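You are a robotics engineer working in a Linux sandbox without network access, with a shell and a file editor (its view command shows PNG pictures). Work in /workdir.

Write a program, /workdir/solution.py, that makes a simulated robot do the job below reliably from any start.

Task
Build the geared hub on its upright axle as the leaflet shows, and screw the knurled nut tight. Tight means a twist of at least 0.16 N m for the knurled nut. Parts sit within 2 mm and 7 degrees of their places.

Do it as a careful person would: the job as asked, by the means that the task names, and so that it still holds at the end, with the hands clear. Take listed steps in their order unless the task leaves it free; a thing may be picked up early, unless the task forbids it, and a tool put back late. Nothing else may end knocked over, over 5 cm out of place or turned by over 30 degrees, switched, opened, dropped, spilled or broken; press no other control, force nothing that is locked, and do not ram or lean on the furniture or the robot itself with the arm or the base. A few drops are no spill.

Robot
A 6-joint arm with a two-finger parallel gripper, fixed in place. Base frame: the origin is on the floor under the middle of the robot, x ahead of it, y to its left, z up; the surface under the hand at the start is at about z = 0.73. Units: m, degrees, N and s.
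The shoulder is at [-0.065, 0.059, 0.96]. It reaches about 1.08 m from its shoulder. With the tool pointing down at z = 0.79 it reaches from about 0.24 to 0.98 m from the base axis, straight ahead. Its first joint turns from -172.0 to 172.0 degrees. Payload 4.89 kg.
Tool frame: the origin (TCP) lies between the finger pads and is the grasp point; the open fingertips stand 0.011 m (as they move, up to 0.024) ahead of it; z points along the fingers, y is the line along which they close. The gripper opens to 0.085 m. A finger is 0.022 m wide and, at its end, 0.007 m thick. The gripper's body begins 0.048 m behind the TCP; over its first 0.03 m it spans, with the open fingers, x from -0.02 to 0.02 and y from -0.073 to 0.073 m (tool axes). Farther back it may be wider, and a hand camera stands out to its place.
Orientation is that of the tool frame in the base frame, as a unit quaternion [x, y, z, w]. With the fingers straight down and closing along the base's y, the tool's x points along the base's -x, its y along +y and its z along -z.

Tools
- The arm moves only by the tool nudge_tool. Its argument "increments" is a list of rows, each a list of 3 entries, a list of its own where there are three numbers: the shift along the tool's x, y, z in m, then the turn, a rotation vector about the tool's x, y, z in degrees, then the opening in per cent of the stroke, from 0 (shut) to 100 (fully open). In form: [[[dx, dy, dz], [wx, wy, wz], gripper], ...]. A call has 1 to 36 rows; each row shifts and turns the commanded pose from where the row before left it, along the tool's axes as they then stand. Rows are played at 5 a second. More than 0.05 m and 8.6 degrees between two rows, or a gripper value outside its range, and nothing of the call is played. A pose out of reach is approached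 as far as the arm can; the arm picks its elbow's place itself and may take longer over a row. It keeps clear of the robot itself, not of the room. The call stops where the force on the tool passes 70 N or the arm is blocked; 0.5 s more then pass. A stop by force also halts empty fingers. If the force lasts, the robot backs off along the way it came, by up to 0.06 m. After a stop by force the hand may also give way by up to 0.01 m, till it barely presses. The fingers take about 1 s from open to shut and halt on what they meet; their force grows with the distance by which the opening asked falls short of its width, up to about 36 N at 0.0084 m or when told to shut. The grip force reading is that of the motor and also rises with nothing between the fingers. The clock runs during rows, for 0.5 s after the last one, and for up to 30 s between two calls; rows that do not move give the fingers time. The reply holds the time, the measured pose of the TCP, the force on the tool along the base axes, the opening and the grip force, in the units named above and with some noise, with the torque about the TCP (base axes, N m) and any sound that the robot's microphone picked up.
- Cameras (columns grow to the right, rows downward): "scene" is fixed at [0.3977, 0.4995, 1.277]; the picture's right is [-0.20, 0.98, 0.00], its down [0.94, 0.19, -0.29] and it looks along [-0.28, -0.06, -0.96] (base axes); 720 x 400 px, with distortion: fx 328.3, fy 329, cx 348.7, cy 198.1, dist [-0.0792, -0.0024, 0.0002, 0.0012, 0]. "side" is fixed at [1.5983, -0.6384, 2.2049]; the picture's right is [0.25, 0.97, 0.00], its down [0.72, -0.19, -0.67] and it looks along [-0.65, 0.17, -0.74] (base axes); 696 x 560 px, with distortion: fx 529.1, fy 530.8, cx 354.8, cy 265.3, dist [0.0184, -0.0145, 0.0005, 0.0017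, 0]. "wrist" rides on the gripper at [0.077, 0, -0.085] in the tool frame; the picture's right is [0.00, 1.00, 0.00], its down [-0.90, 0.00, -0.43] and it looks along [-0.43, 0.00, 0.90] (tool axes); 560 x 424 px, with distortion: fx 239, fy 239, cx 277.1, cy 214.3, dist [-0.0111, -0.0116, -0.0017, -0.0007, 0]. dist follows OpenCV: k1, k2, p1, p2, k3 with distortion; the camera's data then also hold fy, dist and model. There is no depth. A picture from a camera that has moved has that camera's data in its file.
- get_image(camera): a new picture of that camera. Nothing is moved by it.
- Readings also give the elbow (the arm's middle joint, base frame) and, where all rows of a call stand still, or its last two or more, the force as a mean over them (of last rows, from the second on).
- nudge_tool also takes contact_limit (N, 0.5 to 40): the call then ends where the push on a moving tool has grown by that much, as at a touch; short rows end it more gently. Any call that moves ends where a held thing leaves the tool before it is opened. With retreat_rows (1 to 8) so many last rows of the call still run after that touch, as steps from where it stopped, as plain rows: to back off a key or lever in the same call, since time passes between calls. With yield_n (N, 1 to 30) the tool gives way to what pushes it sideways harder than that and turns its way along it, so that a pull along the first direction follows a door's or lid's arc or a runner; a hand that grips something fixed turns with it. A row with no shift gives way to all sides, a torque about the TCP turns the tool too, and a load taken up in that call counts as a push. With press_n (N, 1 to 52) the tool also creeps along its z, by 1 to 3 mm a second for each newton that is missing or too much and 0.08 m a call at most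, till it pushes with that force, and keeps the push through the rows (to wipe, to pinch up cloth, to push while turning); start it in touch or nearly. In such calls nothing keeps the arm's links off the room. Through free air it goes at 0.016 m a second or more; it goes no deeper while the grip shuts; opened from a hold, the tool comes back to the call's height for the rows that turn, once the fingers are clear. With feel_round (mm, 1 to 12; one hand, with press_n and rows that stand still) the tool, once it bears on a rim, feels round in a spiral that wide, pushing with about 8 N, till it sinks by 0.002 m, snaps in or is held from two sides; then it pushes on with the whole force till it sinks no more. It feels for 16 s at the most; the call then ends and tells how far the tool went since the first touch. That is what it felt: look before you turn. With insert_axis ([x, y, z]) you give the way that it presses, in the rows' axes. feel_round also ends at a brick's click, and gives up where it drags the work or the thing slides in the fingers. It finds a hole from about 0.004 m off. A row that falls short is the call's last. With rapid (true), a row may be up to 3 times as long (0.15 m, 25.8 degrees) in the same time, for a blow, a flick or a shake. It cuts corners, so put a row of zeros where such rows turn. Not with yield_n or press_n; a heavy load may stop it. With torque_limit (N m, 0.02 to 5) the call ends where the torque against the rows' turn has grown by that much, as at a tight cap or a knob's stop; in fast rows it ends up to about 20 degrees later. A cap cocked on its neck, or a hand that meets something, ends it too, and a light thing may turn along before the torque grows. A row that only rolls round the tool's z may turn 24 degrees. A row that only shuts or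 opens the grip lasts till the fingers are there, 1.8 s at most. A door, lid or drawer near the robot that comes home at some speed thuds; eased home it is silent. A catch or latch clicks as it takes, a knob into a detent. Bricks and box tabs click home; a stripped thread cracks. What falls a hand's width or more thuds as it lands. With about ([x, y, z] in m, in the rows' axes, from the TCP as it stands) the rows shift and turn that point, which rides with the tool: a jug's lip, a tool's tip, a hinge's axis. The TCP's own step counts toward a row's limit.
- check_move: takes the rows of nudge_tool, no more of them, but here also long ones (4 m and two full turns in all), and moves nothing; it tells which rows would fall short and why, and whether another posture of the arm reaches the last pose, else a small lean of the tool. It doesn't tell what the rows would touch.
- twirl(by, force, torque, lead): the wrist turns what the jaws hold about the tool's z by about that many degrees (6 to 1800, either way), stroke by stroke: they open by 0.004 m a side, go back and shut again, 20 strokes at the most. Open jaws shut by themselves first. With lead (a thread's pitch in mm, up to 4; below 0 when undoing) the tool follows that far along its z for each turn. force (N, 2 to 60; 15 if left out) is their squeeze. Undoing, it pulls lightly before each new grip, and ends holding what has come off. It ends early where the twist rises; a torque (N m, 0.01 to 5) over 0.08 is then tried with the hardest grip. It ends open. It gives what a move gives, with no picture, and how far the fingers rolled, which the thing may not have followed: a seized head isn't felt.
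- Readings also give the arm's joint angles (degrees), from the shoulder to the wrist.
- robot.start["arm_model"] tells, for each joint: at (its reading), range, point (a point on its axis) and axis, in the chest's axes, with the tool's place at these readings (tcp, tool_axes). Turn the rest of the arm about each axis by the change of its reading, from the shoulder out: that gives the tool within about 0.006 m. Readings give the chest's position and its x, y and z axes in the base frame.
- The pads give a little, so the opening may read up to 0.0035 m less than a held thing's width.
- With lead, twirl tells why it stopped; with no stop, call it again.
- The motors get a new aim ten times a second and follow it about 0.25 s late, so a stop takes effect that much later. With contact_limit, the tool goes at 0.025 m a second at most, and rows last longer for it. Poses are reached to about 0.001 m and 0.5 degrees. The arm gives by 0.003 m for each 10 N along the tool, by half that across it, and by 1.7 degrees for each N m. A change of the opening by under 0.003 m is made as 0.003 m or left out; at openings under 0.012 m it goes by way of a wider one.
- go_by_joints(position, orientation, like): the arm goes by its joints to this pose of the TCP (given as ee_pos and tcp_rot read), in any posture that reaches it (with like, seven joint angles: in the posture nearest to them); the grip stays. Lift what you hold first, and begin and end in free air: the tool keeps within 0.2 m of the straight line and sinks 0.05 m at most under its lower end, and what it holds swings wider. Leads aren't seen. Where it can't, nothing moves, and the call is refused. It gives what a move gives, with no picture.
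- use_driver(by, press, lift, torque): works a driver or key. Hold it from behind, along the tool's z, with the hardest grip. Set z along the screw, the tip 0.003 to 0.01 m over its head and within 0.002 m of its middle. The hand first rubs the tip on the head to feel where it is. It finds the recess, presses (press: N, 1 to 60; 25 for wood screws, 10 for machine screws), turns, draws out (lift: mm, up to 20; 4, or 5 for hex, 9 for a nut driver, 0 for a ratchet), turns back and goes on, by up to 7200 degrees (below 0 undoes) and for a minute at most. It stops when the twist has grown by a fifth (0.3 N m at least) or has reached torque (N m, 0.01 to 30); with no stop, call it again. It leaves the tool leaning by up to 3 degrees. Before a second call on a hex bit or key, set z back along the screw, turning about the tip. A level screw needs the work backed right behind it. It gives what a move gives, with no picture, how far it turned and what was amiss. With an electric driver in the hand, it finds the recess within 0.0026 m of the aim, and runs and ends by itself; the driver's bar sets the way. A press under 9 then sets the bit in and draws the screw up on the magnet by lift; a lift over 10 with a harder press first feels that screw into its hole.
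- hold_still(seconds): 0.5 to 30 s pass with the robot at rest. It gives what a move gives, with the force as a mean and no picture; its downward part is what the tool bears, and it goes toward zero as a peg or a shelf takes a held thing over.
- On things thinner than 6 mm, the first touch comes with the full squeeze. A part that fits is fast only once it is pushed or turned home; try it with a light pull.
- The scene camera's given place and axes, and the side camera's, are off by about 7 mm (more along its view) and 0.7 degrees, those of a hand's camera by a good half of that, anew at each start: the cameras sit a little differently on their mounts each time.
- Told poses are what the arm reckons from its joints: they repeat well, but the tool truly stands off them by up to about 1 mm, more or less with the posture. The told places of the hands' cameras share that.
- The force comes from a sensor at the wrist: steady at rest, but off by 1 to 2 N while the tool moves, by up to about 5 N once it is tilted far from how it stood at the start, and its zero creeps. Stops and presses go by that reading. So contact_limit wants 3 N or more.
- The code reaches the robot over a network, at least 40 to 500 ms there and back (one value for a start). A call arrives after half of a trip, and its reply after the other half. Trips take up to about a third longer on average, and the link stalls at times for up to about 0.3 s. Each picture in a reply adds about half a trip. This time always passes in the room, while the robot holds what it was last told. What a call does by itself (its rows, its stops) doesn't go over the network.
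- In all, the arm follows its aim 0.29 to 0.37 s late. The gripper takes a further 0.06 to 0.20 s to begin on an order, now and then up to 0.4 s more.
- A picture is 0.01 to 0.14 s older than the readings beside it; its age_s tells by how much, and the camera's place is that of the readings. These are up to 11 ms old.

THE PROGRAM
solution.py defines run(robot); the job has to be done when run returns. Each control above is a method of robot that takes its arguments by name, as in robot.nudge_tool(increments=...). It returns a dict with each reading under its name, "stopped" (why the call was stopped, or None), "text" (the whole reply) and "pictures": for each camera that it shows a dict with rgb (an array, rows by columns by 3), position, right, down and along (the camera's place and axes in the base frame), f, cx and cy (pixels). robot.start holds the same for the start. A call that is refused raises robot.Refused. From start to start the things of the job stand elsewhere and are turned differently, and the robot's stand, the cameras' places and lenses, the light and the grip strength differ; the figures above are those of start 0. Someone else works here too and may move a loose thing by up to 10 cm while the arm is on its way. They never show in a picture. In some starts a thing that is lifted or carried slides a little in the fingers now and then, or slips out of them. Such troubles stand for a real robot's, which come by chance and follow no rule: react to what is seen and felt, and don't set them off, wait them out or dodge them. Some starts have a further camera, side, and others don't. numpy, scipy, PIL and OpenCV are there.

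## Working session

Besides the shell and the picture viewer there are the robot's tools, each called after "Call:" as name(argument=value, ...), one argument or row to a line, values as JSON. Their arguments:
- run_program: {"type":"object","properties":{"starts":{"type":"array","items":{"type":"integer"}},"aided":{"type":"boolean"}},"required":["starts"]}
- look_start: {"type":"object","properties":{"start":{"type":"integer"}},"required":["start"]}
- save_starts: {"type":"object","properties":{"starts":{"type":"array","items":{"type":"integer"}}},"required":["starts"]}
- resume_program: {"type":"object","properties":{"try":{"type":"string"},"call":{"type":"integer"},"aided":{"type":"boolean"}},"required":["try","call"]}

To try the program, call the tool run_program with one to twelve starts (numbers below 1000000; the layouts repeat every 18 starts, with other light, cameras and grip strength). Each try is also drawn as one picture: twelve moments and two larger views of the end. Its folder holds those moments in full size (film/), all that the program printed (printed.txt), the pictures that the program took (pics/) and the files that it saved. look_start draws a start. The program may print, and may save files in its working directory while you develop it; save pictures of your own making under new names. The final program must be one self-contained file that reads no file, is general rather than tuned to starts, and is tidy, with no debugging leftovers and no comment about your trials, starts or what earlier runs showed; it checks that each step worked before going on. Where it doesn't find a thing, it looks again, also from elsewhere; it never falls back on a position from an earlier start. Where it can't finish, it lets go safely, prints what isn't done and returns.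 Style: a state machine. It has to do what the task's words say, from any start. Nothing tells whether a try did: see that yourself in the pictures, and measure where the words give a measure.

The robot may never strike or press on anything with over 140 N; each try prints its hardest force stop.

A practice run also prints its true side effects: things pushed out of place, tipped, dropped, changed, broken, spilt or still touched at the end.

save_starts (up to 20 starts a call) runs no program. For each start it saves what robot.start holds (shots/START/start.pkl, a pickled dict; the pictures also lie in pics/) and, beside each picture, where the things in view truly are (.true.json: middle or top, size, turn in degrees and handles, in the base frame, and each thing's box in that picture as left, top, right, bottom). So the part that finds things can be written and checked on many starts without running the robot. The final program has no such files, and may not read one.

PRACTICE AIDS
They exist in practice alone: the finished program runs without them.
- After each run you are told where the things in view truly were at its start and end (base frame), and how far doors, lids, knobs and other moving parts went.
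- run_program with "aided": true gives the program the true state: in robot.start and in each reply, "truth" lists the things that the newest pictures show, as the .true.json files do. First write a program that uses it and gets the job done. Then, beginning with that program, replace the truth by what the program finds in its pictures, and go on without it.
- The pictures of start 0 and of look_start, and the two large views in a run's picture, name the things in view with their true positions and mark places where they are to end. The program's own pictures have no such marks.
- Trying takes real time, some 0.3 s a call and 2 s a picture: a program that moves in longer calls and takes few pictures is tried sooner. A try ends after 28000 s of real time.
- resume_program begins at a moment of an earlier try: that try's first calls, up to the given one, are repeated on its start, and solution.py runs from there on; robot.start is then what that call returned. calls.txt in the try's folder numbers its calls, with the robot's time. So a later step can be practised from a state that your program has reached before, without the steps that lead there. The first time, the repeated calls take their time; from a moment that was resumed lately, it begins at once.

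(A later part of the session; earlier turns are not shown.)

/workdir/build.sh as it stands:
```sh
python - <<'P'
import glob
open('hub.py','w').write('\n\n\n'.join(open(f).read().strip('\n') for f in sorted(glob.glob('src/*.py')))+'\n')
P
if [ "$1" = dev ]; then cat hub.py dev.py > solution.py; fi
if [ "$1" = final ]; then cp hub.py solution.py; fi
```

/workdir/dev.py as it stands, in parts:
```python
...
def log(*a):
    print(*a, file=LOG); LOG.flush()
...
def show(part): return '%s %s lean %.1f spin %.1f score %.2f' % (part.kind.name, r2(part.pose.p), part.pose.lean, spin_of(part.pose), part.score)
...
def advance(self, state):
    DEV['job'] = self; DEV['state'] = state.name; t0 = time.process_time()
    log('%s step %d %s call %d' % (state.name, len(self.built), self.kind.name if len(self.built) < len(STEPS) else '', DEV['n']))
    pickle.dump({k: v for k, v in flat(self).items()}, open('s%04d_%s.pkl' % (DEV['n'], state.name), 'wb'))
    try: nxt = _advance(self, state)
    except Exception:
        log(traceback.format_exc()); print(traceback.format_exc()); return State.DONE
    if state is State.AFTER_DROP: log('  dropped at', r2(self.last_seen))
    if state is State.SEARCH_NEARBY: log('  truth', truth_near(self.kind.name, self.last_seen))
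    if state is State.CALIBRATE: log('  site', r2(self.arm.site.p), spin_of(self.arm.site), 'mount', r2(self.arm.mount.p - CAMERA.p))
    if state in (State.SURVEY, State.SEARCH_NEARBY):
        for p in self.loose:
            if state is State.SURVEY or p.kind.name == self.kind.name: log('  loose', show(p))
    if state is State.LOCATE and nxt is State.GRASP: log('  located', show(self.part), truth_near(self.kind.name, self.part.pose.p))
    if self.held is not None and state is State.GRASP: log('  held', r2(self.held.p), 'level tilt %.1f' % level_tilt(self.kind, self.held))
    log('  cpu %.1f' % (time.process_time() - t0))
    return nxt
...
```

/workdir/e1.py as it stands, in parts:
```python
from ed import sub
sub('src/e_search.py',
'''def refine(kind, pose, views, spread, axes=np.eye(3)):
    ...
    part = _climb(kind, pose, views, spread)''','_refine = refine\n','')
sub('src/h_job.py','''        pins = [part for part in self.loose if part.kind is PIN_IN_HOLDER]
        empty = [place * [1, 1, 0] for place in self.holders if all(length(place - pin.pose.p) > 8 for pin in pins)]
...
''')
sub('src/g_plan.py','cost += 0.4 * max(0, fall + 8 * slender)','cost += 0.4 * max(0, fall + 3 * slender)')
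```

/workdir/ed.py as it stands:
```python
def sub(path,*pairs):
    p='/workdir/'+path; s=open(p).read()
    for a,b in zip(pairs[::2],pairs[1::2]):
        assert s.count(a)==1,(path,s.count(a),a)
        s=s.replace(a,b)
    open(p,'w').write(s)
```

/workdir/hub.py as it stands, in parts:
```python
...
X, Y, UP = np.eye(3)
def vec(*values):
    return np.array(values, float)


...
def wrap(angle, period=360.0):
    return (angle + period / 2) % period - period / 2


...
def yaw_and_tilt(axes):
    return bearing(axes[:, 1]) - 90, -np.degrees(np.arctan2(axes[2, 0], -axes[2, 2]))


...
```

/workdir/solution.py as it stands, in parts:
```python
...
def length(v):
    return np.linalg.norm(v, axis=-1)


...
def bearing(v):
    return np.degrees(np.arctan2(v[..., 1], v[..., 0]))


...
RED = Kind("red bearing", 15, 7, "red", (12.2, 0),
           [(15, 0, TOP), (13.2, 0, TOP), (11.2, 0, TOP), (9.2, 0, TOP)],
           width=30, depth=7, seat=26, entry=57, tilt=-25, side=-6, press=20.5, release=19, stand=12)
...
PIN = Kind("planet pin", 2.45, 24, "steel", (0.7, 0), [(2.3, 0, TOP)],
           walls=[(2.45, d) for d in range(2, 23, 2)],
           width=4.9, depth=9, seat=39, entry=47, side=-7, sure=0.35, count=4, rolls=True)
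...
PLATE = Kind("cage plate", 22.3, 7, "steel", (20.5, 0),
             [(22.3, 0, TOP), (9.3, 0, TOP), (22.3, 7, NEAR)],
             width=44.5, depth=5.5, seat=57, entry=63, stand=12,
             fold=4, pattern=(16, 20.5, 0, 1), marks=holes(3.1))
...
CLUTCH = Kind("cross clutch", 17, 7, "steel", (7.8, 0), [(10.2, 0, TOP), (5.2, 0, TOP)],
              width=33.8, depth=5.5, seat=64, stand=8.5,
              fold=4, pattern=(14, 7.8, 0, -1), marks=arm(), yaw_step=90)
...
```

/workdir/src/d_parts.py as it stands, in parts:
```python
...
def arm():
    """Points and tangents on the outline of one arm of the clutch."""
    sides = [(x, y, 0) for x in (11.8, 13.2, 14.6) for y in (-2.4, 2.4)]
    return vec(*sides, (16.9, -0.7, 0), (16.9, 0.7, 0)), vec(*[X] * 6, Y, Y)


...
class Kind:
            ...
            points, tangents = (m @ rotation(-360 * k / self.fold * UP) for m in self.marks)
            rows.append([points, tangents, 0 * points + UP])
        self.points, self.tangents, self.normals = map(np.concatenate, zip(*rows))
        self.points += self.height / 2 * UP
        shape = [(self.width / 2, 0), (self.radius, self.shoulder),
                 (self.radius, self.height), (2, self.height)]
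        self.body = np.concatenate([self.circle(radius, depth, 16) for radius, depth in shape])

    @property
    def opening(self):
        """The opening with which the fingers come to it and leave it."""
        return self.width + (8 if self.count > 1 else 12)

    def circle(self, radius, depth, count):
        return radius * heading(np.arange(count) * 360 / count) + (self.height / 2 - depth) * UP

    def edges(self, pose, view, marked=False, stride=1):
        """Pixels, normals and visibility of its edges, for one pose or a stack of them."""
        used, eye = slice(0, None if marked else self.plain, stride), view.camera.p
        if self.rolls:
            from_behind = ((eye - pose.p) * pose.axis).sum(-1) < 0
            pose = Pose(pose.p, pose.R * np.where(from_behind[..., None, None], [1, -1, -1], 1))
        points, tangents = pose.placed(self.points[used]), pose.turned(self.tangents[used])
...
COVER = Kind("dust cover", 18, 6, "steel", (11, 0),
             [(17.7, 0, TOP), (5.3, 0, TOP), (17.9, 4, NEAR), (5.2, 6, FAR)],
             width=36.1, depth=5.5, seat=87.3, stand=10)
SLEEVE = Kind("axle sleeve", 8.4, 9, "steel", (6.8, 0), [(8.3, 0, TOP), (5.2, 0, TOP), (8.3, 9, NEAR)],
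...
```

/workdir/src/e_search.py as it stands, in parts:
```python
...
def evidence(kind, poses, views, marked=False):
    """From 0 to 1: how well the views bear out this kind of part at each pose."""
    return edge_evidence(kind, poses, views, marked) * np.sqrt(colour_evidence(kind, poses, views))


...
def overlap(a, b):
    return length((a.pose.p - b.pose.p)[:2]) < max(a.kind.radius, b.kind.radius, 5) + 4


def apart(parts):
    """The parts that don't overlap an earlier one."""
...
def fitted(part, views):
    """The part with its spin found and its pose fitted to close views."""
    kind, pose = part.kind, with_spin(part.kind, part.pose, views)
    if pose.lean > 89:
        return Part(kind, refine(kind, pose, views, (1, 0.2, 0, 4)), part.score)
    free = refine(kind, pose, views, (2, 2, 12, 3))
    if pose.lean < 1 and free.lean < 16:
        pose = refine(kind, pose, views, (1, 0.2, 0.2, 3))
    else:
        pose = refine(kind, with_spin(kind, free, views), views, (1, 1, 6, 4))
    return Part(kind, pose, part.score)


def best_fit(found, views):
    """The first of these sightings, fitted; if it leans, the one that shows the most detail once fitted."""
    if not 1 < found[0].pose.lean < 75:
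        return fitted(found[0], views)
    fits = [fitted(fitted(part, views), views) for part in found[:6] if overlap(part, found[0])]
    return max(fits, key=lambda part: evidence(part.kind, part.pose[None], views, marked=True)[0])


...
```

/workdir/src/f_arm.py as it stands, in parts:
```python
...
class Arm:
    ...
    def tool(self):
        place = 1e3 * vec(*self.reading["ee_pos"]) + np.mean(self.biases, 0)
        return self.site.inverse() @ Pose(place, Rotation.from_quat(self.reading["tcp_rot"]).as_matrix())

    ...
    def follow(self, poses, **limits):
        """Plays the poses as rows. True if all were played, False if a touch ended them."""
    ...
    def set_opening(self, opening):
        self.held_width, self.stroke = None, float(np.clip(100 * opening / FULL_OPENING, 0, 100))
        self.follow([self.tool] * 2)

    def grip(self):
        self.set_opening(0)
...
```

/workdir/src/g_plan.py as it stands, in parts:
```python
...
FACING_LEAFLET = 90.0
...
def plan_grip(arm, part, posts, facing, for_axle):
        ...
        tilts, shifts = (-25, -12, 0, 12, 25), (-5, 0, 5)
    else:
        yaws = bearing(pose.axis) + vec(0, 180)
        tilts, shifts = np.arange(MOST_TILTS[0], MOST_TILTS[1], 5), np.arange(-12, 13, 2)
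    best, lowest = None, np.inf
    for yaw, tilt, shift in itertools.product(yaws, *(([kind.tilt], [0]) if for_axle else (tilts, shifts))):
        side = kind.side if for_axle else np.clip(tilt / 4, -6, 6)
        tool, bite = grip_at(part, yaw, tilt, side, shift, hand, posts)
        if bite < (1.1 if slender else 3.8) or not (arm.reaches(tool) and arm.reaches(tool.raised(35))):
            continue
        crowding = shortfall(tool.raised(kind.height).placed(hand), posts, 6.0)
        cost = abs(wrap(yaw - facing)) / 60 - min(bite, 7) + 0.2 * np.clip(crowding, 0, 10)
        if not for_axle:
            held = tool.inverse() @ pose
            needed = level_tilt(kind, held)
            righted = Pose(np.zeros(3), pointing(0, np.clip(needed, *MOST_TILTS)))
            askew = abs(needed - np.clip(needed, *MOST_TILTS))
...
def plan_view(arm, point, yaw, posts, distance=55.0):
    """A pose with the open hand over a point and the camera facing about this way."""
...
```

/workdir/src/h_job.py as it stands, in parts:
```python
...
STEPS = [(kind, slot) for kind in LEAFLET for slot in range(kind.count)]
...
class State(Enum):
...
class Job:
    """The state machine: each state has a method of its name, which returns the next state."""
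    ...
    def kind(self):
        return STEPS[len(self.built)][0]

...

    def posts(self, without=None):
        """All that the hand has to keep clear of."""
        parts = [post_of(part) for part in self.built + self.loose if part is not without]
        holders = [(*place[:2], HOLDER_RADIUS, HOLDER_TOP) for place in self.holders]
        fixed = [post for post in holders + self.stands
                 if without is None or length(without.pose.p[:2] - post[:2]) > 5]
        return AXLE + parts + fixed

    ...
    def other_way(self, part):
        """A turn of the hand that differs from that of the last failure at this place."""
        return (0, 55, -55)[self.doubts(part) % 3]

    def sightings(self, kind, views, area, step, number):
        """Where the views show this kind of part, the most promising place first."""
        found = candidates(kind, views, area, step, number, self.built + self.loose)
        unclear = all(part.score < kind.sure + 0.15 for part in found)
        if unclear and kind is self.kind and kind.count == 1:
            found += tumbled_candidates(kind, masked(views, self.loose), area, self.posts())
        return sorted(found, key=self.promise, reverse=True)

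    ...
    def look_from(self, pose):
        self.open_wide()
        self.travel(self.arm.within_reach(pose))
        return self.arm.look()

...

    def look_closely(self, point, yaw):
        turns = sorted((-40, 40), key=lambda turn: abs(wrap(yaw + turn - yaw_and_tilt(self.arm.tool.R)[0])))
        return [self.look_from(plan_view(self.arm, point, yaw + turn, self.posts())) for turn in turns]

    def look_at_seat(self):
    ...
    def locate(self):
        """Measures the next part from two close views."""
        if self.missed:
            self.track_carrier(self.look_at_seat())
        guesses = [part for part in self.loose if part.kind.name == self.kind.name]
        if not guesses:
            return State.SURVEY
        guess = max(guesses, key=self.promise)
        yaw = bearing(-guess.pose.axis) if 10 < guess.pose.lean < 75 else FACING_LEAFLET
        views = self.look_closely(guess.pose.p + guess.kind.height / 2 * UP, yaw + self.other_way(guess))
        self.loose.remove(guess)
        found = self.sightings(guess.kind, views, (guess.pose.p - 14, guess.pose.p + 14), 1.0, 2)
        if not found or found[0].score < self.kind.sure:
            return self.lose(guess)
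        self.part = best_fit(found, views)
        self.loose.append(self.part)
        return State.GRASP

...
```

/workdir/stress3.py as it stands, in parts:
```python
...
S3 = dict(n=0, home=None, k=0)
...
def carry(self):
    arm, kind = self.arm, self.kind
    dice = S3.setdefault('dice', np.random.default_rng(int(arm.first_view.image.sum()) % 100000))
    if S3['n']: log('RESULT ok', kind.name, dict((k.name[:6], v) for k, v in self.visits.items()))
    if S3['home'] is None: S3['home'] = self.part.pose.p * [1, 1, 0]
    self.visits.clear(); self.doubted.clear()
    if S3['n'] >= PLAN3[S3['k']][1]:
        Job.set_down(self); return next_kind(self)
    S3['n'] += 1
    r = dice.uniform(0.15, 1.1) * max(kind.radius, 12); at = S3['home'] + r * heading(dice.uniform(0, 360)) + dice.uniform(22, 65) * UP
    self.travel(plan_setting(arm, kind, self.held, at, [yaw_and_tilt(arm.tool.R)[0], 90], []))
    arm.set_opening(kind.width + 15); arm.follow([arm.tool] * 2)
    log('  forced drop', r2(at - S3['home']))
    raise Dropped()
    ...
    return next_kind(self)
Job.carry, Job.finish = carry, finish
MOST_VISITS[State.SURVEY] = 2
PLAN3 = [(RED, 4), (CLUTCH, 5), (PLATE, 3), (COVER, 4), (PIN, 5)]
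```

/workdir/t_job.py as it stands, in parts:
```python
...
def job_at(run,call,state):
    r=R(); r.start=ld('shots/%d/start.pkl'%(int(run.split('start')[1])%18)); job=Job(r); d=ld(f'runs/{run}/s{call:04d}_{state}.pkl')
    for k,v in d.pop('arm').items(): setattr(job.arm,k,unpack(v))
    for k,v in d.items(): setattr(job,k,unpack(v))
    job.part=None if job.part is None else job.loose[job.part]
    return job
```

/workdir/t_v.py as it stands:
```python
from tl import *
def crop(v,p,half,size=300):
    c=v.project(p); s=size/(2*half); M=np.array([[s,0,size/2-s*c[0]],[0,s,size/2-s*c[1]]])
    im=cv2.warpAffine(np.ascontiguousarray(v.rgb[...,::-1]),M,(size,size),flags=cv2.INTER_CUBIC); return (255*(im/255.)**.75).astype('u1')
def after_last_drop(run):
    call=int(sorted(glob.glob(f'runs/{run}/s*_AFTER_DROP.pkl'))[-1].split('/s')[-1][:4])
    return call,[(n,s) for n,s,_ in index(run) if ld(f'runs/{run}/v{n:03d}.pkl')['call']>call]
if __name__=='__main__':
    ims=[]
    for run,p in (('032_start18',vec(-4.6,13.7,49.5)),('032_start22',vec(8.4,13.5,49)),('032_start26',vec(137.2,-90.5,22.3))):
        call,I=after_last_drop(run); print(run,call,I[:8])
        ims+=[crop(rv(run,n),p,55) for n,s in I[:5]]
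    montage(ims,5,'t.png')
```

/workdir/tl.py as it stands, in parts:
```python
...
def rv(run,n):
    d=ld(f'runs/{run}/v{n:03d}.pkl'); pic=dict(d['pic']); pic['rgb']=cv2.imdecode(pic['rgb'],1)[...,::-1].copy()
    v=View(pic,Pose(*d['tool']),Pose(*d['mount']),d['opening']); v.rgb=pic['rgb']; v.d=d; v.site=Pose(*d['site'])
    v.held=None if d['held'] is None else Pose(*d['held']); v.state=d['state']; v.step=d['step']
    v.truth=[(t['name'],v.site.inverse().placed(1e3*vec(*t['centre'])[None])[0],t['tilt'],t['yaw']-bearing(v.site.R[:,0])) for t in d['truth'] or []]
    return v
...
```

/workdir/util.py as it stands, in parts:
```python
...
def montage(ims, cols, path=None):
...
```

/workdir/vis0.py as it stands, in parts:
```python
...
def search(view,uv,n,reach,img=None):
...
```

```bash
cd /workdir && grep -n "passed its limit" runs/035_start110/log.txt | cut -c1-60; n=$(grep -n "passed its limit" runs/035_start110/log.txt | cut -d: -f1); sed -n "$((n-42)),$((n+12))p" runs/035_start110/log.txt | grep -v "view\|cpu" | cut -c1-170
```

```text
1253:      #877 t1286 r5 [-149.32, -31.28, 36.16] [44.6, -0.
AFTER_DROP step 0 cage plate call 847
      #848 t1247 r1 [-150.03, -32.58, 54.75] [85.2, 0.3] w59.3 F [-0.6, -0.7, 0.4] Mz -0.02 
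      #849 t1249 r2 [-150.03, -32.58, 54.75] [85.2, 0.3] w85.0 F [-0.7, -0.7, 0.5] Mz -0.01 
  dropped at [-150.03, -32.58, 54.75]
SEARCH_NEARBY step 0 cage plate call 849
      #850 t1251 r7 [-173.45, -7.41, 126.15] [50.0, -25.1] w85.0 F [-0.4, -0.4, 1.1] Mz 0.02 
      #851 t1252 r1 [-173.45, -7.31, 126.15] [50.1, -25.1] w85.0 F [-0.3, -0.2, 1.0] Mz 0.02 
      #853 t1254 r4 [-173.96, -77.01, 125.65] [50.1, -25.1] w85.0 F [-0.2, -0.3, 0.9] Mz 0.01 
      #854 t1255 r1 [-173.96, -76.81, 125.45] [50.1, -25.1] w85.0 F [-0.2, 0.0, 0.9] Mz 0.03 
      #856 t1259 r11 [-127.06, -76.95, 125.95] [-230.1, -25.1] w85.0 F [-1.4, -0.2, 0.3] Mz 0.06 
      #857 t1260 r1 [-126.96, -76.95, 125.85] [-230.3, -25.1] w85.0 F [-1.4, -0.2, 0.4] Mz 0.06 
      #859 t1262 r5 [-126.52, 33.75, 125.95] [-230.3, -25.1] w85.0 F [-1.0, -0.1, 0.8] Mz 0.02 
      #860 t1263 r1 [-126.52, 33.65, 126.15] [-230.3, -25.1] w85.0 F [-1.1, -0.4, 0.8] Mz 0.05 
  truth TRUE [-150.2, -30.5, 10.5] tilt 17 yaw -5
  loose cage plate [-151.04, -32.54, 11.5] lean 0.0 spin 0.0 score 0.76
LOCATE step 0 cage plate call 861
      #862 t1266 r6 [-150.72, -32.58, 70.16] [-229.7, 0.3] w85.0 F [-0.8, -0.7, 1.1] Mz -0.01 
      #863 t1267 r1 [-150.72, -32.68, 70.16] [-229.7, 0.1] w85.0 F [-0.9, -0.7, 1.1] Mz -0.01 
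      #865 t1271 r12 [-150.72, -32.68, 70.26] [49.6, 0.2] w85.0 F [-0.6, -0.5, 0.5] Mz -0.01 
      #866 t1272 r1 [-150.72, -32.58, 70.36] [49.7, 0.2] w85.0 F [-0.7, -0.4, 0.3] Mz 0.0 
  located cage plate [-151.05, -32.49, 11.6] lean 0.1 spin -0.6 score 0.64 TRUE [-150.2, -30.5, 10.5] tilt 17 yaw -5
GRASP step 0 cage plate call 867
      #868 t1274 r2 [-150.82, -32.78, 60.35] [44.5, -0.2] w85.0 F [-0.6, -0.8, 0.2] Mz -0.01 
      #869 t1275 r2 [-150.92, -32.78, 60.45] [44.5, -0.2] w56.6 F [-0.5, -0.9, 0.1] Mz -0.01 
      #870 t1276 r1 [-150.92, -32.78, 60.45] [44.5, -0.2] w56.6 F [-0.6, -0.8, 0.3] Mz -0.02 
  climb [0.93, -0.21, 0.0] score 0.75 TRUE [-150.2, -30.5, 10.5] tilt 17 yaw -5
      #872 t1278 r5 conta=5.0 [-150.92, -31.98, 41.06] [44.5, -0.2] w56.6 F [-0.3, -0.7, 0.7] Mz -0.01 
      #873 t1280 r2 conta=5.0 [-150.82, -31.88, 38.06] [44.5, -0.2] w56.6 F [-0.7, -0.3, 0.5] Mz 0.0 
      #874 t1281 r2 conta=5.0 [-151.82, -31.87, 34.06] [44.5, -0.2] w56.6 F [-0.5, -0.7, 1.0] Mz -0.01 
      #875 t1282 r2 conta=5.0 [-150.92, -32.88, 30.86] [44.5, -0.2] w56.6 F [-0.8, -0.7, 0.2] Mz -0.01 
      #876 t1284 r2 [-150.01, -30.88, 43.26] [44.5, 0.5] w17.9 F [0.9, -2.9, 20.8] Mz 0.0 stopped in row 1: the held thing left the tool; the commanded pose is now the me
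      #877 t1286 r5 [-149.32, -31.28, 36.16] [44.6, -0.0] w0.0 F [-0.5, -0.5, -0.4] Mz -0.02 stops so far: 1, the hardest at 70 N stopped in row 5: the force on the tool 
BACK_OFF step 0 cage plate call 877
      #878 t1287 r3 [-149.32, -31.48, 67.36] [44.6, 0.1] w0.0 F [-0.3, -0.6, 0.0] Mz -0.03 stops so far: 1, the hardest at 70 N
LOCATE step 0 cage plate call 878
      #879 t1288 r1 [-149.32, -31.38, 67.16] [44.6, 0.1] w0.0 F [-0.4, -0.6, 0.0] Mz -0.02 stops so far: 1, the hardest at 70 N
      #880 t1291 r2 [-149.32, -31.38, 67.26] [44.6, 0.1] w84.6 F [-0.3, -0.6, -0.1] Mz -0.02 stops so far: 1, the hardest at 70 N
      #881 t1292 r2 [-151.32, -32.17, 70.46] [50.1, -0.4] w84.6 F [-0.9, -0.4, 0.4] Mz -0.02 stops so far: 1, the hardest at 70 N
      #882 t1293 r1 [-151.22, -32.17, 70.46] [50.1, -0.4] w84.6 F [-0.8, -0.5, 0.5] Mz -0.03 stops so far: 1, the hardest at 70 N
      #884 t1296 r11 [-151.32, -32.18, 70.66] [-230.1, 0.3] w84.6 F [-0.4, -1.1, 0.4] Mz -0.02 stops so far: 1, the hardest at 70 N
      #885 t1297 r1 [-151.32, -32.18, 70.66] [-230.1, 0.3] w84.6 F [-0.3, -1.1, 0.4] Mz -0.02 stops so far: 1, the hardest at 70 N
```

```bash
cd /workdir && export OMP_NUM_THREADS=1 OPENBLAS_NUM_THREADS=1 && cat > t_f.py <<'E'
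# t_f.py run pattern [k]: crops of the k-th drop whose following text matches
from t_v import *
import re
def drops(run):
    txt=open(f'runs/{run}/log.txt').read(); return txt.split('  forced drop')[1:]
def crops(run,chunk,n=5,half=55):
    m=re.search(r'truth TRUE (\[.*?\])',chunk); p=vec(*eval(m[1])); ims=[]
    for k in re.findall(r'view (\d+)',chunk)[2:2+n]:
        im=crop(rv(run,int(k)),p,half); cv2.putText(im,k,(2,12),0,.45,(0,0,255),1); ims.append(im)
    return ims
if __name__=='__main__':
    ims=[]
    for run in ('035_start110','035_start116','035_start121'):
        for c in drops(run):
            r=re.search(r'RESULT.*',c)
            if r and 'cover' in r[0] and 'SURVEY' in r[0]:
                print(run,r[0]); print('\n'.join([l[:150] for l in c.split('\n') if 'TRUE' in l or 'loose dust' in l][:9])); ims+=crops(run,c)
    montage(ims,5,'t.png')
E
python t_f.py
```

```text
035_start110 RESULT FAIL dust cover {'AFTER_': 1, 'SEARCH': 6, 'LOCATE': 10, 'GRASP': 1, 'SURVEY': 3, 'FINISH': 1}
  truth TRUE [202.9, 14.4, 9.5] tilt 21 yaw -1
  loose dust cover [202.97, 12.54, 11.0] lean 0.0 spin 0.0 score 0.79
  located dust cover [202.3, 12.15, 10.85] lean 0.0 spin -0.0 score 0.71 TRUE [202.9, 14.4, 9.5] tilt 21 yaw -1
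  climb [1.01, -0.66, -0.0] score 0.77 TRUE [202.9, 14.4, 9.5] tilt 21 yaw -1
  truth TRUE [212.9, 15.4, 18.5] tilt 90 yaw 90
  loose dust cover [-314.59, -39.05, 3.0] lean 0.0 spin 0.0 score 0.35
  truth TRUE [212.9, 15.4, 18.5] tilt 90 yaw 90
  loose dust cover [-314.86, -38.76, 3.0] lean 0.0 spin 0.0 score 0.40
  truth TRUE [212.9, 15.4, 18.5] tilt 90 yaw 90
035_start116 RESULT FAIL dust cover {'AFTER_': 1, 'SEARCH': 6, 'LOCATE': 10, 'GRASP': 1, 'SURVEY': 3, 'FINISH': 1}
  truth TRUE [213.0, 25.7, 9.4] tilt 24 yaw -3
  loose dust cover [212.89, 25.52, 11.0] lean 0.0 spin 0.0 score 0.73
  located dust cover [212.0, 25.72, 9.32] lean 21.3 spin 1.7 score 0.67 TRUE [213.0, 25.7, 9.4] tilt 24 yaw -3
  climb [-1.02, -0.15, 0.37] score 0.75 TRUE [213.0, 25.7, 9.4] tilt 24 yaw -3
  truth TRUE [220.0, 25.7, 17.4] tilt 90 yaw -53
  loose dust cover [34.92, -109.9, 3.0] lean 0.0 spin 0.0 score 0.42
  truth TRUE [220.0, 25.7, 17.4] tilt 90 yaw -53
  loose dust cover [35.21, -109.43, 3.0] lean 0.0 spin 0.0 score 0.38
  truth TRUE [220.0, 25.7, 17.4] tilt 90 yaw -53
035_start121 RESULT ok dust cover {'AFTER_': 1, 'SEARCH': 3, 'LOCATE': 5, 'GRASP': 4, 'SURVEY': 1, 'CARRY': 1}
  truth TRUE [186.2, 24.4, 9.0] tilt 22 yaw -2
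  loose dust cover [185.77, 24.69, 11.0] lean 0.0 spin 0.0 score 0.77
  located dust cover [186.15, 24.88, 8.67] lean 22.8 spin -1.9 score 0.70 TRUE [186.2, 24.4, 9.0] tilt 22 yaw -2
  truth TRUE [186.2, 24.4, 9.0] tilt 22 yaw -2
  loose dust cover [185.56, 24.43, 11.0] lean 0.0 spin 0.0 score 0.79
  located dust cover [186.16, 24.99, 9.04] lean 21.4 spin -0.7 score 0.63 TRUE [186.2, 24.4, 9.0] tilt 22 yaw -2
  loose dust cover [185.23, 25.44, 11.0] lean 0.0 spin 0.0 score 0.68
  located dust cover [186.09, 25.03, 8.76] lean 19.7 spin -1.4 score 0.74 TRUE [186.2, 24.4, 9.0] tilt 22 yaw -2
  truth TRUE [186.2, 24.4, 9.0] tilt 22 yaw -2
```

View /workdir/t.png

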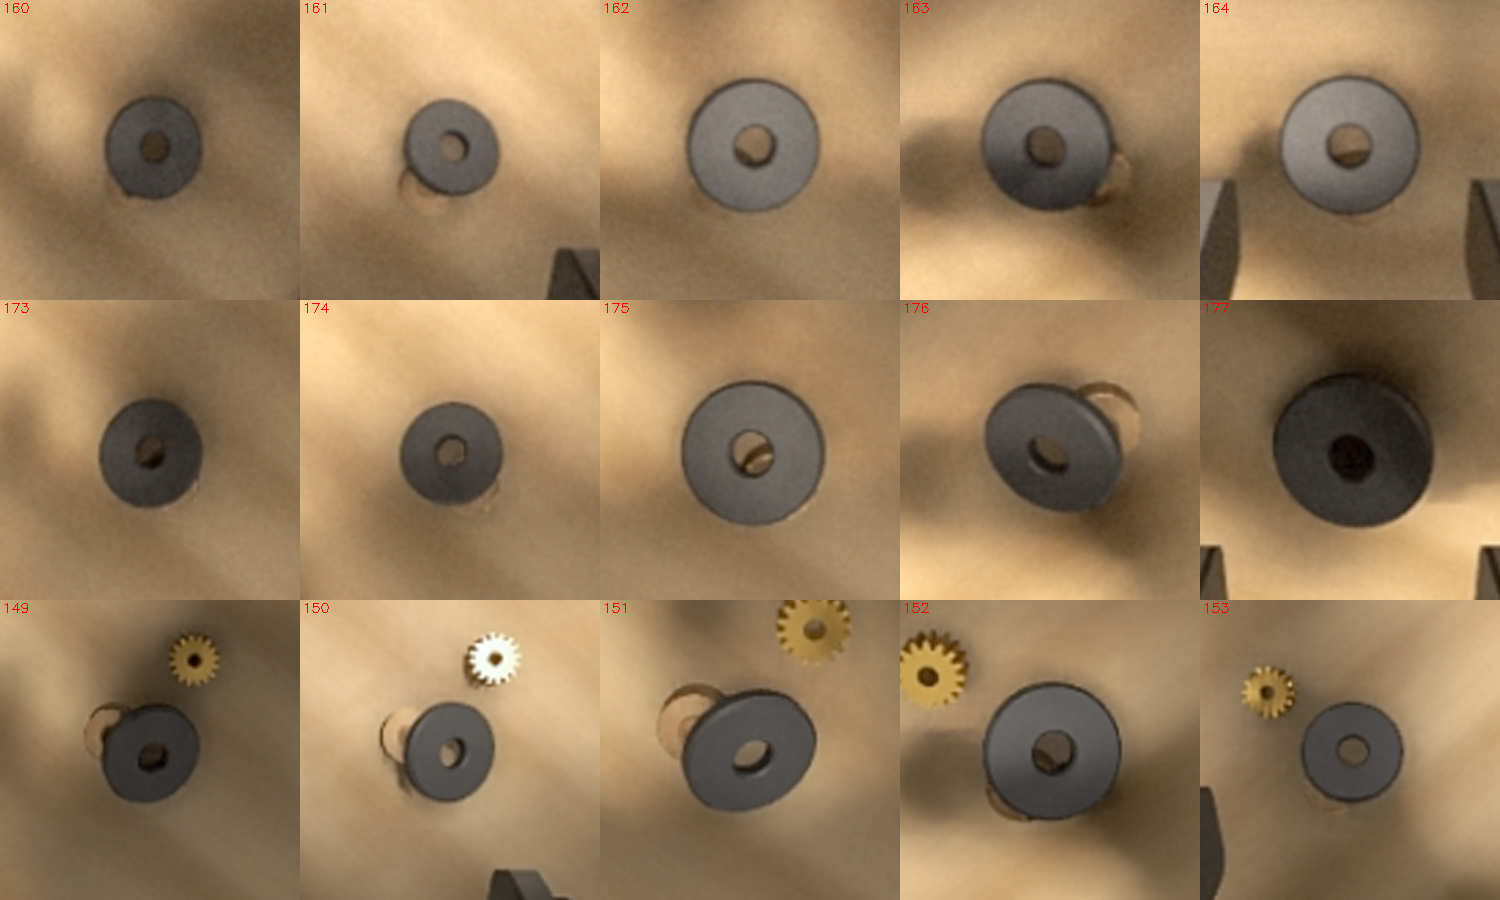

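```bash
cd /workdir && export OMP_NUM_THREADS=1 OPENBLAS_NUM_THREADS=1 && cat > t_f2.py <<'E'
from t_f import *
for run in ('035_start116','035_start121'):
    for c in drops(run):
        r=re.search(r'RESULT.*',c)
        if r and 'cover' in r[0] and 'SURVEY' in r[0]:
            L=c.split('\n'); 
            i=[k for k,l in enumerate(L) if 'located' in l][0]
            print('\n'.join(l[:130] for l in L[i:i+16] if 'cpu' not in l))
d=ld('runs/035_start116/v175.pkl'); print([t for t in d['truth'] if 'cover' in t['name']])
E
python t_f2.py
```

```text
  located dust cover [212.0, 25.72, 9.32] lean 21.3 spin 1.7 score 0.67 TRUE [213.0, 25.7, 9.4] tilt 24 yaw -3
GRASP step 0 dust cover call 1042
      #1043 t1414 r11 [213.57, 24.11, 59.81] [-233.3, 19.9] w85.1 F [-0.6, -0.1, -0.2] Mz -0.02 
      #1044 t1416 r2 [213.47, 24.11, 59.81] [-233.3, 19.9] w48.3 F [-0.4, -0.1, -0.1] Mz 0.0 
      #1045 t1416 r1 [213.57, 24.11, 59.81] [-233.3, 19.9] w48.3 F [-0.5, 0.0, -0.2] Mz -0.01 
      view 177
  climb [-1.02, -0.15, 0.37] score 0.75 TRUE [213.0, 25.7, 9.4] tilt 24 yaw -3
      #1047 t1418 r5 conta=5.0 [212.47, 23.51, 39.11] [-233.1, 19.9] w48.3 F [-0.5, -0.1, -0.1] Mz -0.02 
      #1048 t1420 r2 conta=5.0 [213.27, 24.11, 36.21] [-232.8, 19.9] w48.3 F [-0.6, 0.0, -0.4] Mz -0.02 
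      #1049 t1421 r2 conta=5.0 [213.17, 23.91, 33.11] [-232.8, 19.9] w48.3 F [-0.3, 0.0, -0.2] Mz -0.02 
      #1050 t1422 r2 conta=5.0 [213.27, 24.01, 30.31] [-232.8, 19.9] w48.3 F [-0.4, 0.2, -0.6] Mz -0.02 
      #1051 t1425 r2 [212.97, 25.81, 39.01] [-233.0, 20.4] w14.1 F [-3.3, 1.7, 13.5] Mz 0.02 
      #1052 t1428 r2 [215.67, 27.21, 43.81] [-233.3, 20.6] w48.3 F [-0.1, -0.2, -0.2] Mz -0.03 
      #1053 t1430 r3 [213.87, 24.61, 60.71] [-233.0, 20.2] w48.3 F [-0.3, 0.0, -0.4] Mz -0.02 
  located dust cover [186.15, 24.88, 8.67] lean 22.8 spin -1.9 score 0.70 TRUE [186.2, 24.4, 9.0] tilt 22 yaw -2
GRASP step 0 dust cover call 892
SEARCH_NEARBY step 0 dust cover call 892
      #893 t1111 r5 [162.86, 50.45, 126.3] [49.9, -24.8] w85.3 F [-1.3, 0.3, 0.4] Mz 0.04 
      #894 t1112 r1 [163.07, 50.38, 126.1] [49.9, -24.8] w85.3 F [-1.3, 0.1, 0.1] Mz 0.05 
      view 153
      #896 t1114 r4 [162.92, -19.34, 126.0] [49.9, -24.8] w85.3 F [-1.1, 0.7, 0.7] Mz 0.06 
      #897 t1115 r1 [162.85, -19.27, 126.0] [50.0, -24.9] w85.3 F [-1.3, 0.8, 0.7] Mz 0.07 
      view 154
      #899 t1118 r12 [209.87, -19.03, 125.3] [-229.9, -25.0] w85.3 F [0.5, -0.2, 0.7] Mz -0.04 
      #900 t1119 r1 [209.8, -19.1, 125.1] [-230.1, -25.0] w85.3 F [0.4, 0.1, 0.5] Mz -0.05 
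      view 155
      #902 t1120 r5 [208.91, 91.21, 125.5] [-229.6, -25.0] w85.3 F [0.6, -0.2, 0.8] Mz -0.04 
      #903 t1121 r1 [209.05, 91.07, 125.5] [-229.6, -25.0] w85.3 F [0.4, -0.2, 0.5] Mz -0.04 
[{'name': 'dust cover', 'centre': [0.368, 0.785, 0.752], 'size': [0.036, 0.036, 0.006], 'yaw': -3.0, 'tilt': 24, 'foot_top_z': [0.739, 0.764]}]
```

```bash
cd /workdir && export OMP_NUM_THREADS=1 OPENBLAS_NUM_THREADS=1 && python - <<'E'
from ed import sub
sub('src/g_plan.py','(1.1 if slender else 3.8)','(1.1 if slender else 3.2)')
sub('src/f_arm.py','''        self.follow([self.tool] * 2)

    def grip''','''        self.reading = self.robot.nudge_tool(increments=[[[0, 0, 0], [0, 0, 0], self.stroke]] * 2)

    def grip''')
sub('src/d_parts.py','seat=87.3, stand=10)','seat=87.3, stand=10, rolls=True)')
sub('src/e_search.py','''    if pose.lean < 1 and free.lean < 16:
''','''    if pose.lean < 1 and free.lean < 32 / len(views):
''','''    """The first of these sightings, fitted; if it leans, the one that shows the most detail once fitted."""
    if not 1 < found[0].pose.lean < 75:
        return fitted(found[0], views)
    fits = [fitted(fitted(part, views), views) for part in found[:6] if overlap(part, found[0])]
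    return max(fits, key=lambda part: evidence(part.kind, part.pose[None], views, marked=True)[0])
''','''    """Of the sightings at the first one's place, that which shows the most detail once it is fitted."""
    def merit(part):
        return evidence(part.kind, part.pose[None], views, marked=True)[0] - 0.05 * (part.pose.lean > 3)

    return max((fitted(fitted(part, views), views) for part in found[:6] if overlap(part, found[0])), key=merit)
''')
sub('src/h_job.py','''    def look_closely(self, point, yaw):
        turns = sorted((-40, 40), key=lambda turn: abs(wrap(yaw + turn - yaw_and_tilt(self.arm.tool.R)[0])))
        return [self.look_from(plan_view(self.arm, point, yaw + turn, self.posts())) for turn in turns]
''','''    def look_closely(self, point, yaw, count=2):
        yaws = yaw + 80 * (np.arange(count) - (count - 1) / 2)
        first, last = abs(wrap(yaws[[0, -1]] - yaw_and_tilt(self.arm.tool.R)[0]))
        yaws = yaws if first < last else yaws[::-1]
        return [self.look_from(plan_view(self.arm, point, yaw, self.posts())) for yaw in yaws]
''','''        unclear = all(part.score < kind.sure + 0.15 for part in found)
        if unclear and kind is self.kind and kind.count == 1:
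''','''        unclear = self.disturbed or all(part.score < kind.sure + 0.15 for part in found)
        if unclear and kind is self.kind and kind.count == 1:
''','''    def posts(self, without=None):
''','''    @property
    def disturbed(self):
        """Whether the next part may have tumbled."""
        return bool(self.visits[State.AFTER_DROP] or self.doubted)

    def posts(self, without=None):
''','''        """Measures the next part from two close views."""
''','''        """Measures the next part from two close views, or from four if it may have tumbled."""
''','''        views = self.look_closely(guess.pose.p + guess.kind.height / 2 * UP, yaw + self.other_way(guess))
''','''        top, all_round = guess.pose.p + guess.kind.height / 2 * UP, self.disturbed and self.kind.count == 1
        views = self.look_closely(top, FACING_LEAFLET, 4) if all_round else self.look_closely(top, yaw + self.other_way(guess))
''','''        self.part = best_fit(found, views)
''','''        self.part = best_fit(found, views) if all_round else fitted(found[0], views)
''')
E
sh build.sh; cat > t_cv.py <<'E'
from t_job import *
from t_f import *
for run,ns,c in (('035_start110',None,vec(212.9,15.4,18.5)),('035_start116',None,vec(220,25.7,17.4))):
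    for ch in drops(run):
        r=re.search(r'RESULT.*',ch)
        if r and 'cover' in r[0] and 'FAIL' in r[0]:
            calls=re.findall(r'SEARCH_NEARBY step 0 dust cover call (\d+)',ch); call=int(calls[1])
            ns=[int(k) for k in re.findall(r'view (\d+)',ch.split('call %d\n'%call)[-1])[:4]]
    job=job_at(run,call,'SEARCH_NEARBY'); hub.STEPS[0]=(COVER,0); views=[rv(run,n) for n in ns]
    for p in apart(job.sightings(COVER,views,(c-150,c+150),2.0,3))[:4]: print(run,p.pose.p,p.pose.lean,p.score)
    ims=[crop(v,c,50) for v in views]
montage(ims,4,'t.png')
E
python t_cv.py
```

```text
035_start110 [212.19  14.1   18.05] 89.99999999999999 0.28706556733271776
035_start116 [220.74  26.25  18.05] 89.99999999999999 0.5052610729790865
035_start116 [212.02 175.56   6.05] 89.99999999999999 0.1967573816748754
```

```bash
cd /workdir && python - <<'E'
from ed import sub
sub('src/h_job.py','''        yaw = bearing(-guess.pose.axis) if 10 < guess.pose.lean < 75 else FACING_LEAFLET
        top, all_round = guess.pose.p + guess.kind.height / 2 * UP, self.disturbed and self.kind.count == 1
        views = self.look_closely(top, FACING_LEAFLET, 4) if all_round else self.look_closely(top, yaw + self.other_way(guess))
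''','''        top, all_round = guess.pose.p + guess.kind.height / 2 * UP, self.disturbed and self.kind.count == 1
        if all_round:
            views = self.look_closely(top, FACING_LEAFLET + self.other_way(guess) / 2, 4)
        else:
            yaw = bearing(-guess.pose.axis) if 10 < guess.pose.lean < 75 else FACING_LEAFLET
            views = self.look_closely(top, yaw + self.other_way(guess))
''')
sub('dev.py',"""log('  located', show(self.part),""","""log('  located', show(self.part), 'way %.0f' % bearing(self.part.pose.axis), 'from stand', [round(float(bearing(self.part.pose.p - vec(*s[:2], 0)))) for s in self.stands if 4 < length(self.part.pose.p[:2] - s[:2]) < 40],""")
sub('stress3.py','''    if S3['n'] >= PLAN3[S3['k']][1]:
''','''    if S3['n'] >= PLAN3[S3['k']][1]:
        if kind is RED:
            if self.part.pose.p[2] > 7: return State.SET_DOWN
            return _carry(self)
''','''Job.carry, Job.finish = carry, finish''','''_carry, _verify = Job.carry, Job.verify
def verify(self):
    state = _verify(self)
    return State.DONE if self.built else state
Job.carry, Job.finish, Job.verify = carry, finish, verify''','PLAN3 = [(RED, 4), (CLUTCH, 5), (PLATE, 3), (COVER, 4), (PIN, 5)]','PLAN3 = [(COVER, 7), (PLATE, 4), (CLUTCH, 2), (RED, 5)]; STEPS[0] = (COVER, 0)')
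E
sh build.sh dev; cat stress3.py >> solution.py; python -c "import solution"
```

```text
(no output)
```

Call:
run_program(
  starts=[121,110,116,117],
  aided=true,
)

```text
start 121: the program ran to its end; ended at 1997 s after 1453 calls; force stops 0; side effects: none; picture: runs/036_start121/film.png
truly, at the start (base frame, m): red bearing middle [0.332, 0.368, 0.753], turned -45.0 degrees; planet cage middle [0.392, 0.527, 0.749], turned -46.0 degrees; planet gear middle [0.636, 0.212, 0.747], turned 59.0 degrees; planet gear middle [0.733, 0.294, 0.747], turned -84.0 degrees; planet gear middle [0.636, 0.397, 0.747], turned -131.0 degrees; planet gear middle [0.753, 0.196, 0.747], turned 70.0 degrees; cage plate middle [0.396, 0.431, 0.753], turned -45.0 degrees; gear ring middle [0.36, 0.637, 0.754], turned -78.0 degrees; cross clutch middle [0.463, 0.499, 0.753], turned -45.0 degrees; hub shell middle [0.229, 0.605, 0.769], turned -105.0 degrees; blue bearing middle [0.572, 0.438, 0.746], turned -19.0 degrees; dust cover middle [0.668, 0.237, 0.753], turned -45.0 degrees; axle sleeve middle [0.808, 0.187, 0.746], turned -5.0 degrees; knurled nut middle [0.787, 0.264, 0.747], turned 25.0 degrees; blue nipple driver middle [0.154, 0.706, 0.796], turned -45.0 degrees; rim plug middle [0.064, 0.596, 0.752], turned -45.0 degrees
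truly, at the end (base frame, m): red bearing middle [0.506, 0.357, 0.771], turned -42.0 degrees; planet cage middle [0.392, 0.528, 0.749], turned -46.0 degrees; planet gear middle [0.636, 0.212, 0.747], turned 59.0 degrees; planet gear middle [0.733, 0.294, 0.747], turned -84.0 degrees; planet gear middle [0.636, 0.397, 0.747], turned -131.0 degrees; planet gear middle [0.753, 0.196, 0.747], turned 70.0 degrees; cage plate middle [0.318, 0.46, 0.745], turned -25.0 degrees; gear ring middle [0.36, 0.637, 0.754], turned -78.0 degrees; cross clutch middle [0.396, 0.31, 0.745], turned -53.0 degrees; hub shell middle [0.229, 0.605, 0.769], turned -105.0 degrees; blue bearing middle [0.572, 0.438, 0.746], turned -19.0 degrees; dust cover middle [0.567, 0.226, 0.745], turned -83.0 degrees; axle sleeve middle [0.808, 0.187, 0.746], turned -5.0 degrees; knurled nut middle [0.787, 0.264, 0.747], turned 25.0 degrees; hub axle middle [0.506, 0.357, 0.799], turned -45.0 degrees; hub gear parts board middle [0.491, 0.343, 0.741], turned -45.0 degrees
The dust cover slipped out of the fingers.
The dust cover slipped out of the fingers.
The dust cover slipped out of the fingers.
The dust cover slipped out of the fingers.
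The dust cover slipped out of the fingers.
The dust cover slipped out of the fingers.
The dust cover slipped out of the fingers.
The cage plate slipped out of the fingers.
The cage plate slipped out of the fingers.
The cage plate slipped out of the fingers.
The cage plate slipped out of the fingers.
The cross clutch slipped out of the fingers.
The cross clutch slipped out of the fingers.
The red bearing slipped out of the fingers.
The red bearing slipped out of the fingers.
The red bearing slipped out of the fingers.
The red bearing slipped out of the fingers.
The red bearing slipped out of the fingers.
The red bearing slipped out of the fingers.
The red bearing is in place.

start 110: the program ran to its end; ended at 2250 s after 1436 calls; force stops 0; side effects: none; picture: runs/036_start110/film.png
truly, at the start (base frame, m): red bearing middle [0.075, 0.595, 0.753], turned 0.0 degrees; planet cage middle [0.15, 0.588, 0.749], turned 126.0 degrees; planet gear middle [0.394, 0.637, 0.747], turned 50.0 degrees; planet gear middle [0.44, 0.616, 0.747], turned -14.0 degrees; planet gear middle [0.319, 0.733, 0.747], turned 99.0 degrees; planet gear middle [0.575, 0.612, 0.747], turned 129.0 degrees; cage plate middle [0.075, 0.685, 0.753], turned 0.0 degrees; gear ring middle [-0.009, 0.655, 0.754], turned -84.0 degrees; cross clutch middle [0.075, 0.78, 0.753], turned 0.0 degrees; hub shell middle [-0.071, 0.779, 0.769], turned -4.0 degrees; blue bearing middle [0.483, 0.557, 0.746], turned -90.0 degrees; dust cover middle [0.405, 0.74, 0.753], turned 0.0 degrees; knurled nut middle [0.531, 0.529, 0.742], turned 42.0 degrees; blue nipple driver middle [-0.29, 0.708, 0.796], turned 0.0 degrees; rim plug middle [-0.276, 0.567, 0.752], turned 0.0 degrees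; rim plug middle [-0.276, 0.603, 0.752], turned 0.0 degrees
truly, at the end (base frame, m): red bearing middle [0.204, 0.711, 0.771], turned -14.0 degrees; planet cage middle [0.15, 0.588, 0.749], turned 126.0 degrees; planet pin middle [0.33, 0.585, 0.754], turned 0.0 degrees; planet gear middle [0.394, 0.637, 0.747], turned 50.0 degrees; planet pin middle [0.38, 0.585, 0.754], turned 0.0 degrees; planet gear middle [0.44, 0.616, 0.747], turned -14.0 degrees; planet pin middle [0.43, 0.585, 0.754], turned 0.0 degrees; planet gear middle [0.319, 0.733, 0.747], turned 99.0 degrees; planet pin middle [0.48, 0.585, 0.754], turned 0.0 degrees; planet gear middle [0.575, 0.612, 0.747], turned 129.0 degrees; cage plate middle [-0.079, 0.589, 0.745], turned -3.0 degrees; gear ring middle [-0.009, 0.655, 0.754], turned -84.0 degrees; cross clutch middle [-0.11, 0.669, 0.745], turned -8.0 degrees; hub shell middle [-0.071, 0.779, 0.769], turned -4.0 degrees; blue bearing middle [0.483, 0.557, 0.746], turned -90.0 degrees; dust cover middle [0.48, 0.731, 0.745], turned -8.0 degrees
The dust cover slipped out of the fingers.
The dust cover slipped out of the fingers.
The dust cover slipped out of the fingers.
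The dust cover slipped out of the fingers.
The dust cover slipped out of the fingers.
The dust cover slipped out of the fingers.
The dust cover slipped out of the fingers.
The cage plate slipped out of the fingers.
The cage plate slipped out of the fingers.
The cage plate slipped out of the fingers.
The cage plate slipped out of the fingers.
The cross clutch slipped out of the fingers.
The cross clutch slipped out of the fingers.
The red bearing slipped out of the fingers.
The red bearing slipped out of the fingers.
The red bearing slipped out of the fingers.
The red bearing slipped out of the fingers.
The red bearing slipped out of the fingers.
The red bearing is in place.

start 116: the program ran to its end; ended at 2097 s after 1427 calls; force stops 0; side effects: none; picture: runs/036_start116/film.png
truly, at the start (base frame, m): red bearing middle [0.025, 0.645, 0.753], turned 0.0 degrees; planet cage middle [-0.218, 0.694, 0.749], turned 108.0 degrees; planet gear middle [0.279, 0.593, 0.747], turned 123.0 degrees; planet gear middle [0.316, 0.569, 0.738], turned 178.0 degrees; planet gear middle [0.277, 0.787, 0.747], turned 73.0 degrees; planet gear middle [0.463, 0.662, 0.747], turned -92.0 degrees; cage plate middle [0.025, 0.735, 0.753], turned 0.0 degrees; gear ring middle [-0.084, 0.679, 0.754], turned -143.0 degrees; cross clutch middle [0.025, 0.83, 0.753], turned 0.0 degrees; hub shell middle [-0.097, 0.84, 0.769], turned 124.0 degrees; blue bearing middle [0.126, 0.856, 0.746], turned -76.0 degrees; dust cover middle [0.355, 0.79, 0.753], turned 0.0 degrees; axle sleeve middle [0.501, 0.838, 0.746], turned 129.0 degrees; knurled nut middle [0.286, 0.673, 0.747], turned -89.0 degrees; plug rack middle [-0.38, 0.635, 0.741], turned 0.0 degrees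; blue nipple driver middle [-0.34, 0.758, 0.796], turned 0.0 degrees
truly, at the end (base frame, m): red bearing middle [0.155, 0.76, 0.771], turned 6.0 degrees; planet cage middle [-0.218, 0.694, 0.749], turned 108.0 degrees; planet pin middle [0.28, 0.635, 0.754], turned 0.0 degrees; planet gear middle [0.279, 0.593, 0.747], turned 123.0 degrees; planet pin middle [0.33, 0.635, 0.754], turned 0.0 degrees; planet gear middle [0.316, 0.569, 0.738], turned 178.0 degrees; planet pin middle [0.38, 0.635, 0.754], turned 0.0 degrees; planet gear middle [0.277, 0.787, 0.747], turned 73.0 degrees; planet pin middle [0.43, 0.635, 0.754], turned 0.0 degrees; planet gear middle [0.463, 0.662, 0.747], turned -92.0 degrees; cage plate middle [0.11, 0.65, 0.745], turned 2.0 degrees; gear ring middle [-0.084, 0.679, 0.754], turned -143.0 degrees; cross clutch middle [-0.04, 0.75, 0.745], turned 37.0 degrees; hub shell middle [-0.097, 0.84, 0.769], turned 124.0 degrees; blue bearing middle [0.126, 0.856, 0.746], turned -76.0 degrees; dust cover middle [0.41, 0.74, 0.745], turned 37.0 degrees
The dust cover slipped out of the fingers.
The dust cover slipped out of the fingers.
The dust cover slipped out of the fingers.
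The dust cover slipped out of the fingers.
The dust cover slipped out of the fingers.
The dust cover slipped out of the fingers.
The dust cover slipped out of the fingers.
The cage plate slipped out of the fingers.
The cage plate slipped out of the fingers.
The cage plate slipped out of the fingers.
The cage plate slipped out of the fingers.
The cross clutch slipped out of the fingers.
The cross clutch slipped out of the fingers.
The red bearing slipped out of the fingers.
The red bearing slipped out of the fingers.
The red bearing slipped out of the fingers.
The red bearing slipped out of the fingers.
The red bearing slipped out of the fingers.
The red bearing is in place.

start 117: the program ran to its end; ended at 2055 s after 1390 calls; force stops 0; side effects: none; picture: runs/036_start117/film.png
truly, at the start (base frame, m): red bearing middle [0.438, 0.474, 0.753], turned -45.0 degrees; planet cage middle [0.363, 0.498, 0.749], turned -140.0 degrees; planet gear middle [0.721, 0.539, 0.747], turned -153.0 degrees; planet gear middle [0.769, 0.445, 0.747], turned -152.0 degrees; planet gear middle [0.478, 0.338, 0.738], turned 135.0 degrees; planet gear middle [0.786, 0.13, 0.747], turned 91.0 degrees; cage plate middle [0.502, 0.537, 0.753], turned -45.0 degrees; gear ring middle [0.404, 0.407, 0.75], turned -73.0 degrees; cross clutch middle [0.569, 0.605, 0.753], turned -45.0 degrees; hub shell middle [0.399, 0.762, 0.769], turned -135.0 degrees; blue bearing middle [0.838, 0.38, 0.746], turned 6.0 degrees; dust cover middle [0.774, 0.343, 0.753], turned -45.0 degrees; axle sleeve middle [0.809, 0.157, 0.746], turned -115.0 degrees; knurled nut middle [0.672, 0.273, 0.747], turned -50.0 degrees
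truly, at the end (base frame, m): red bearing middle [0.612, 0.463, 0.771], turned -157.0 degrees; planet cage middle [0.364, 0.498, 0.749], turned -140.0 degrees; planet pin middle [0.612, 0.286, 0.754], turned -45.0 degrees; planet gear middle [0.721, 0.539, 0.747], turned -153.0 degrees; planet pin middle [0.647, 0.251, 0.754], turned -45.0 degrees; planet gear middle [0.769, 0.446, 0.747], turned -152.0 degrees; planet pin middle [0.682, 0.216, 0.754], turned -45.0 degrees; planet gear middle [0.478, 0.338, 0.738], turned 135.0 degrees; planet pin middle [0.718, 0.18, 0.754], turned -45.0 degrees; planet gear middle [0.786, 0.13, 0.747], turned 91.0 degrees; cage plate middle [0.432, 0.573, 0.745], turned -45.0 degrees; gear ring middle [0.404, 0.407, 0.75], turned -73.0 degrees; cross clutch middle [0.495, 0.636, 0.745], turned -18.0 degrees; hub shell middle [0.399, 0.762, 0.769], turned -135.0 degrees; blue bearing middle [0.838, 0.38, 0.746], turned 6.0 degrees; dust cover middle [0.7, 0.36, 0.745], turned -68.0 degrees
The dust cover slipped out of the fingers.
The dust cover slipped out of the fingers.
The dust cover slipped out of the fingers.
The dust cover slipped out of the fingers.
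The dust cover slipped out of the fingers.
The dust cover slipped out of the fingers.
The dust cover slipped out of the fingers.
The cage plate slipped out of the fingers.
The cage plate slipped out of the fingers.
The cage plate slipped out of the fingers.
The cage plate slipped out of the fingers.
The cross clutch slipped out of the fingers.
The cross clutch slipped out of the fingers.
The red bearing slipped out of the fingers.
The red bearing slipped out of the fingers.
The red bearing slipped out of the fingers.
The red bearing slipped out of the fingers.
The red bearing slipped out of the fingers.
The red bearing is in place.
```

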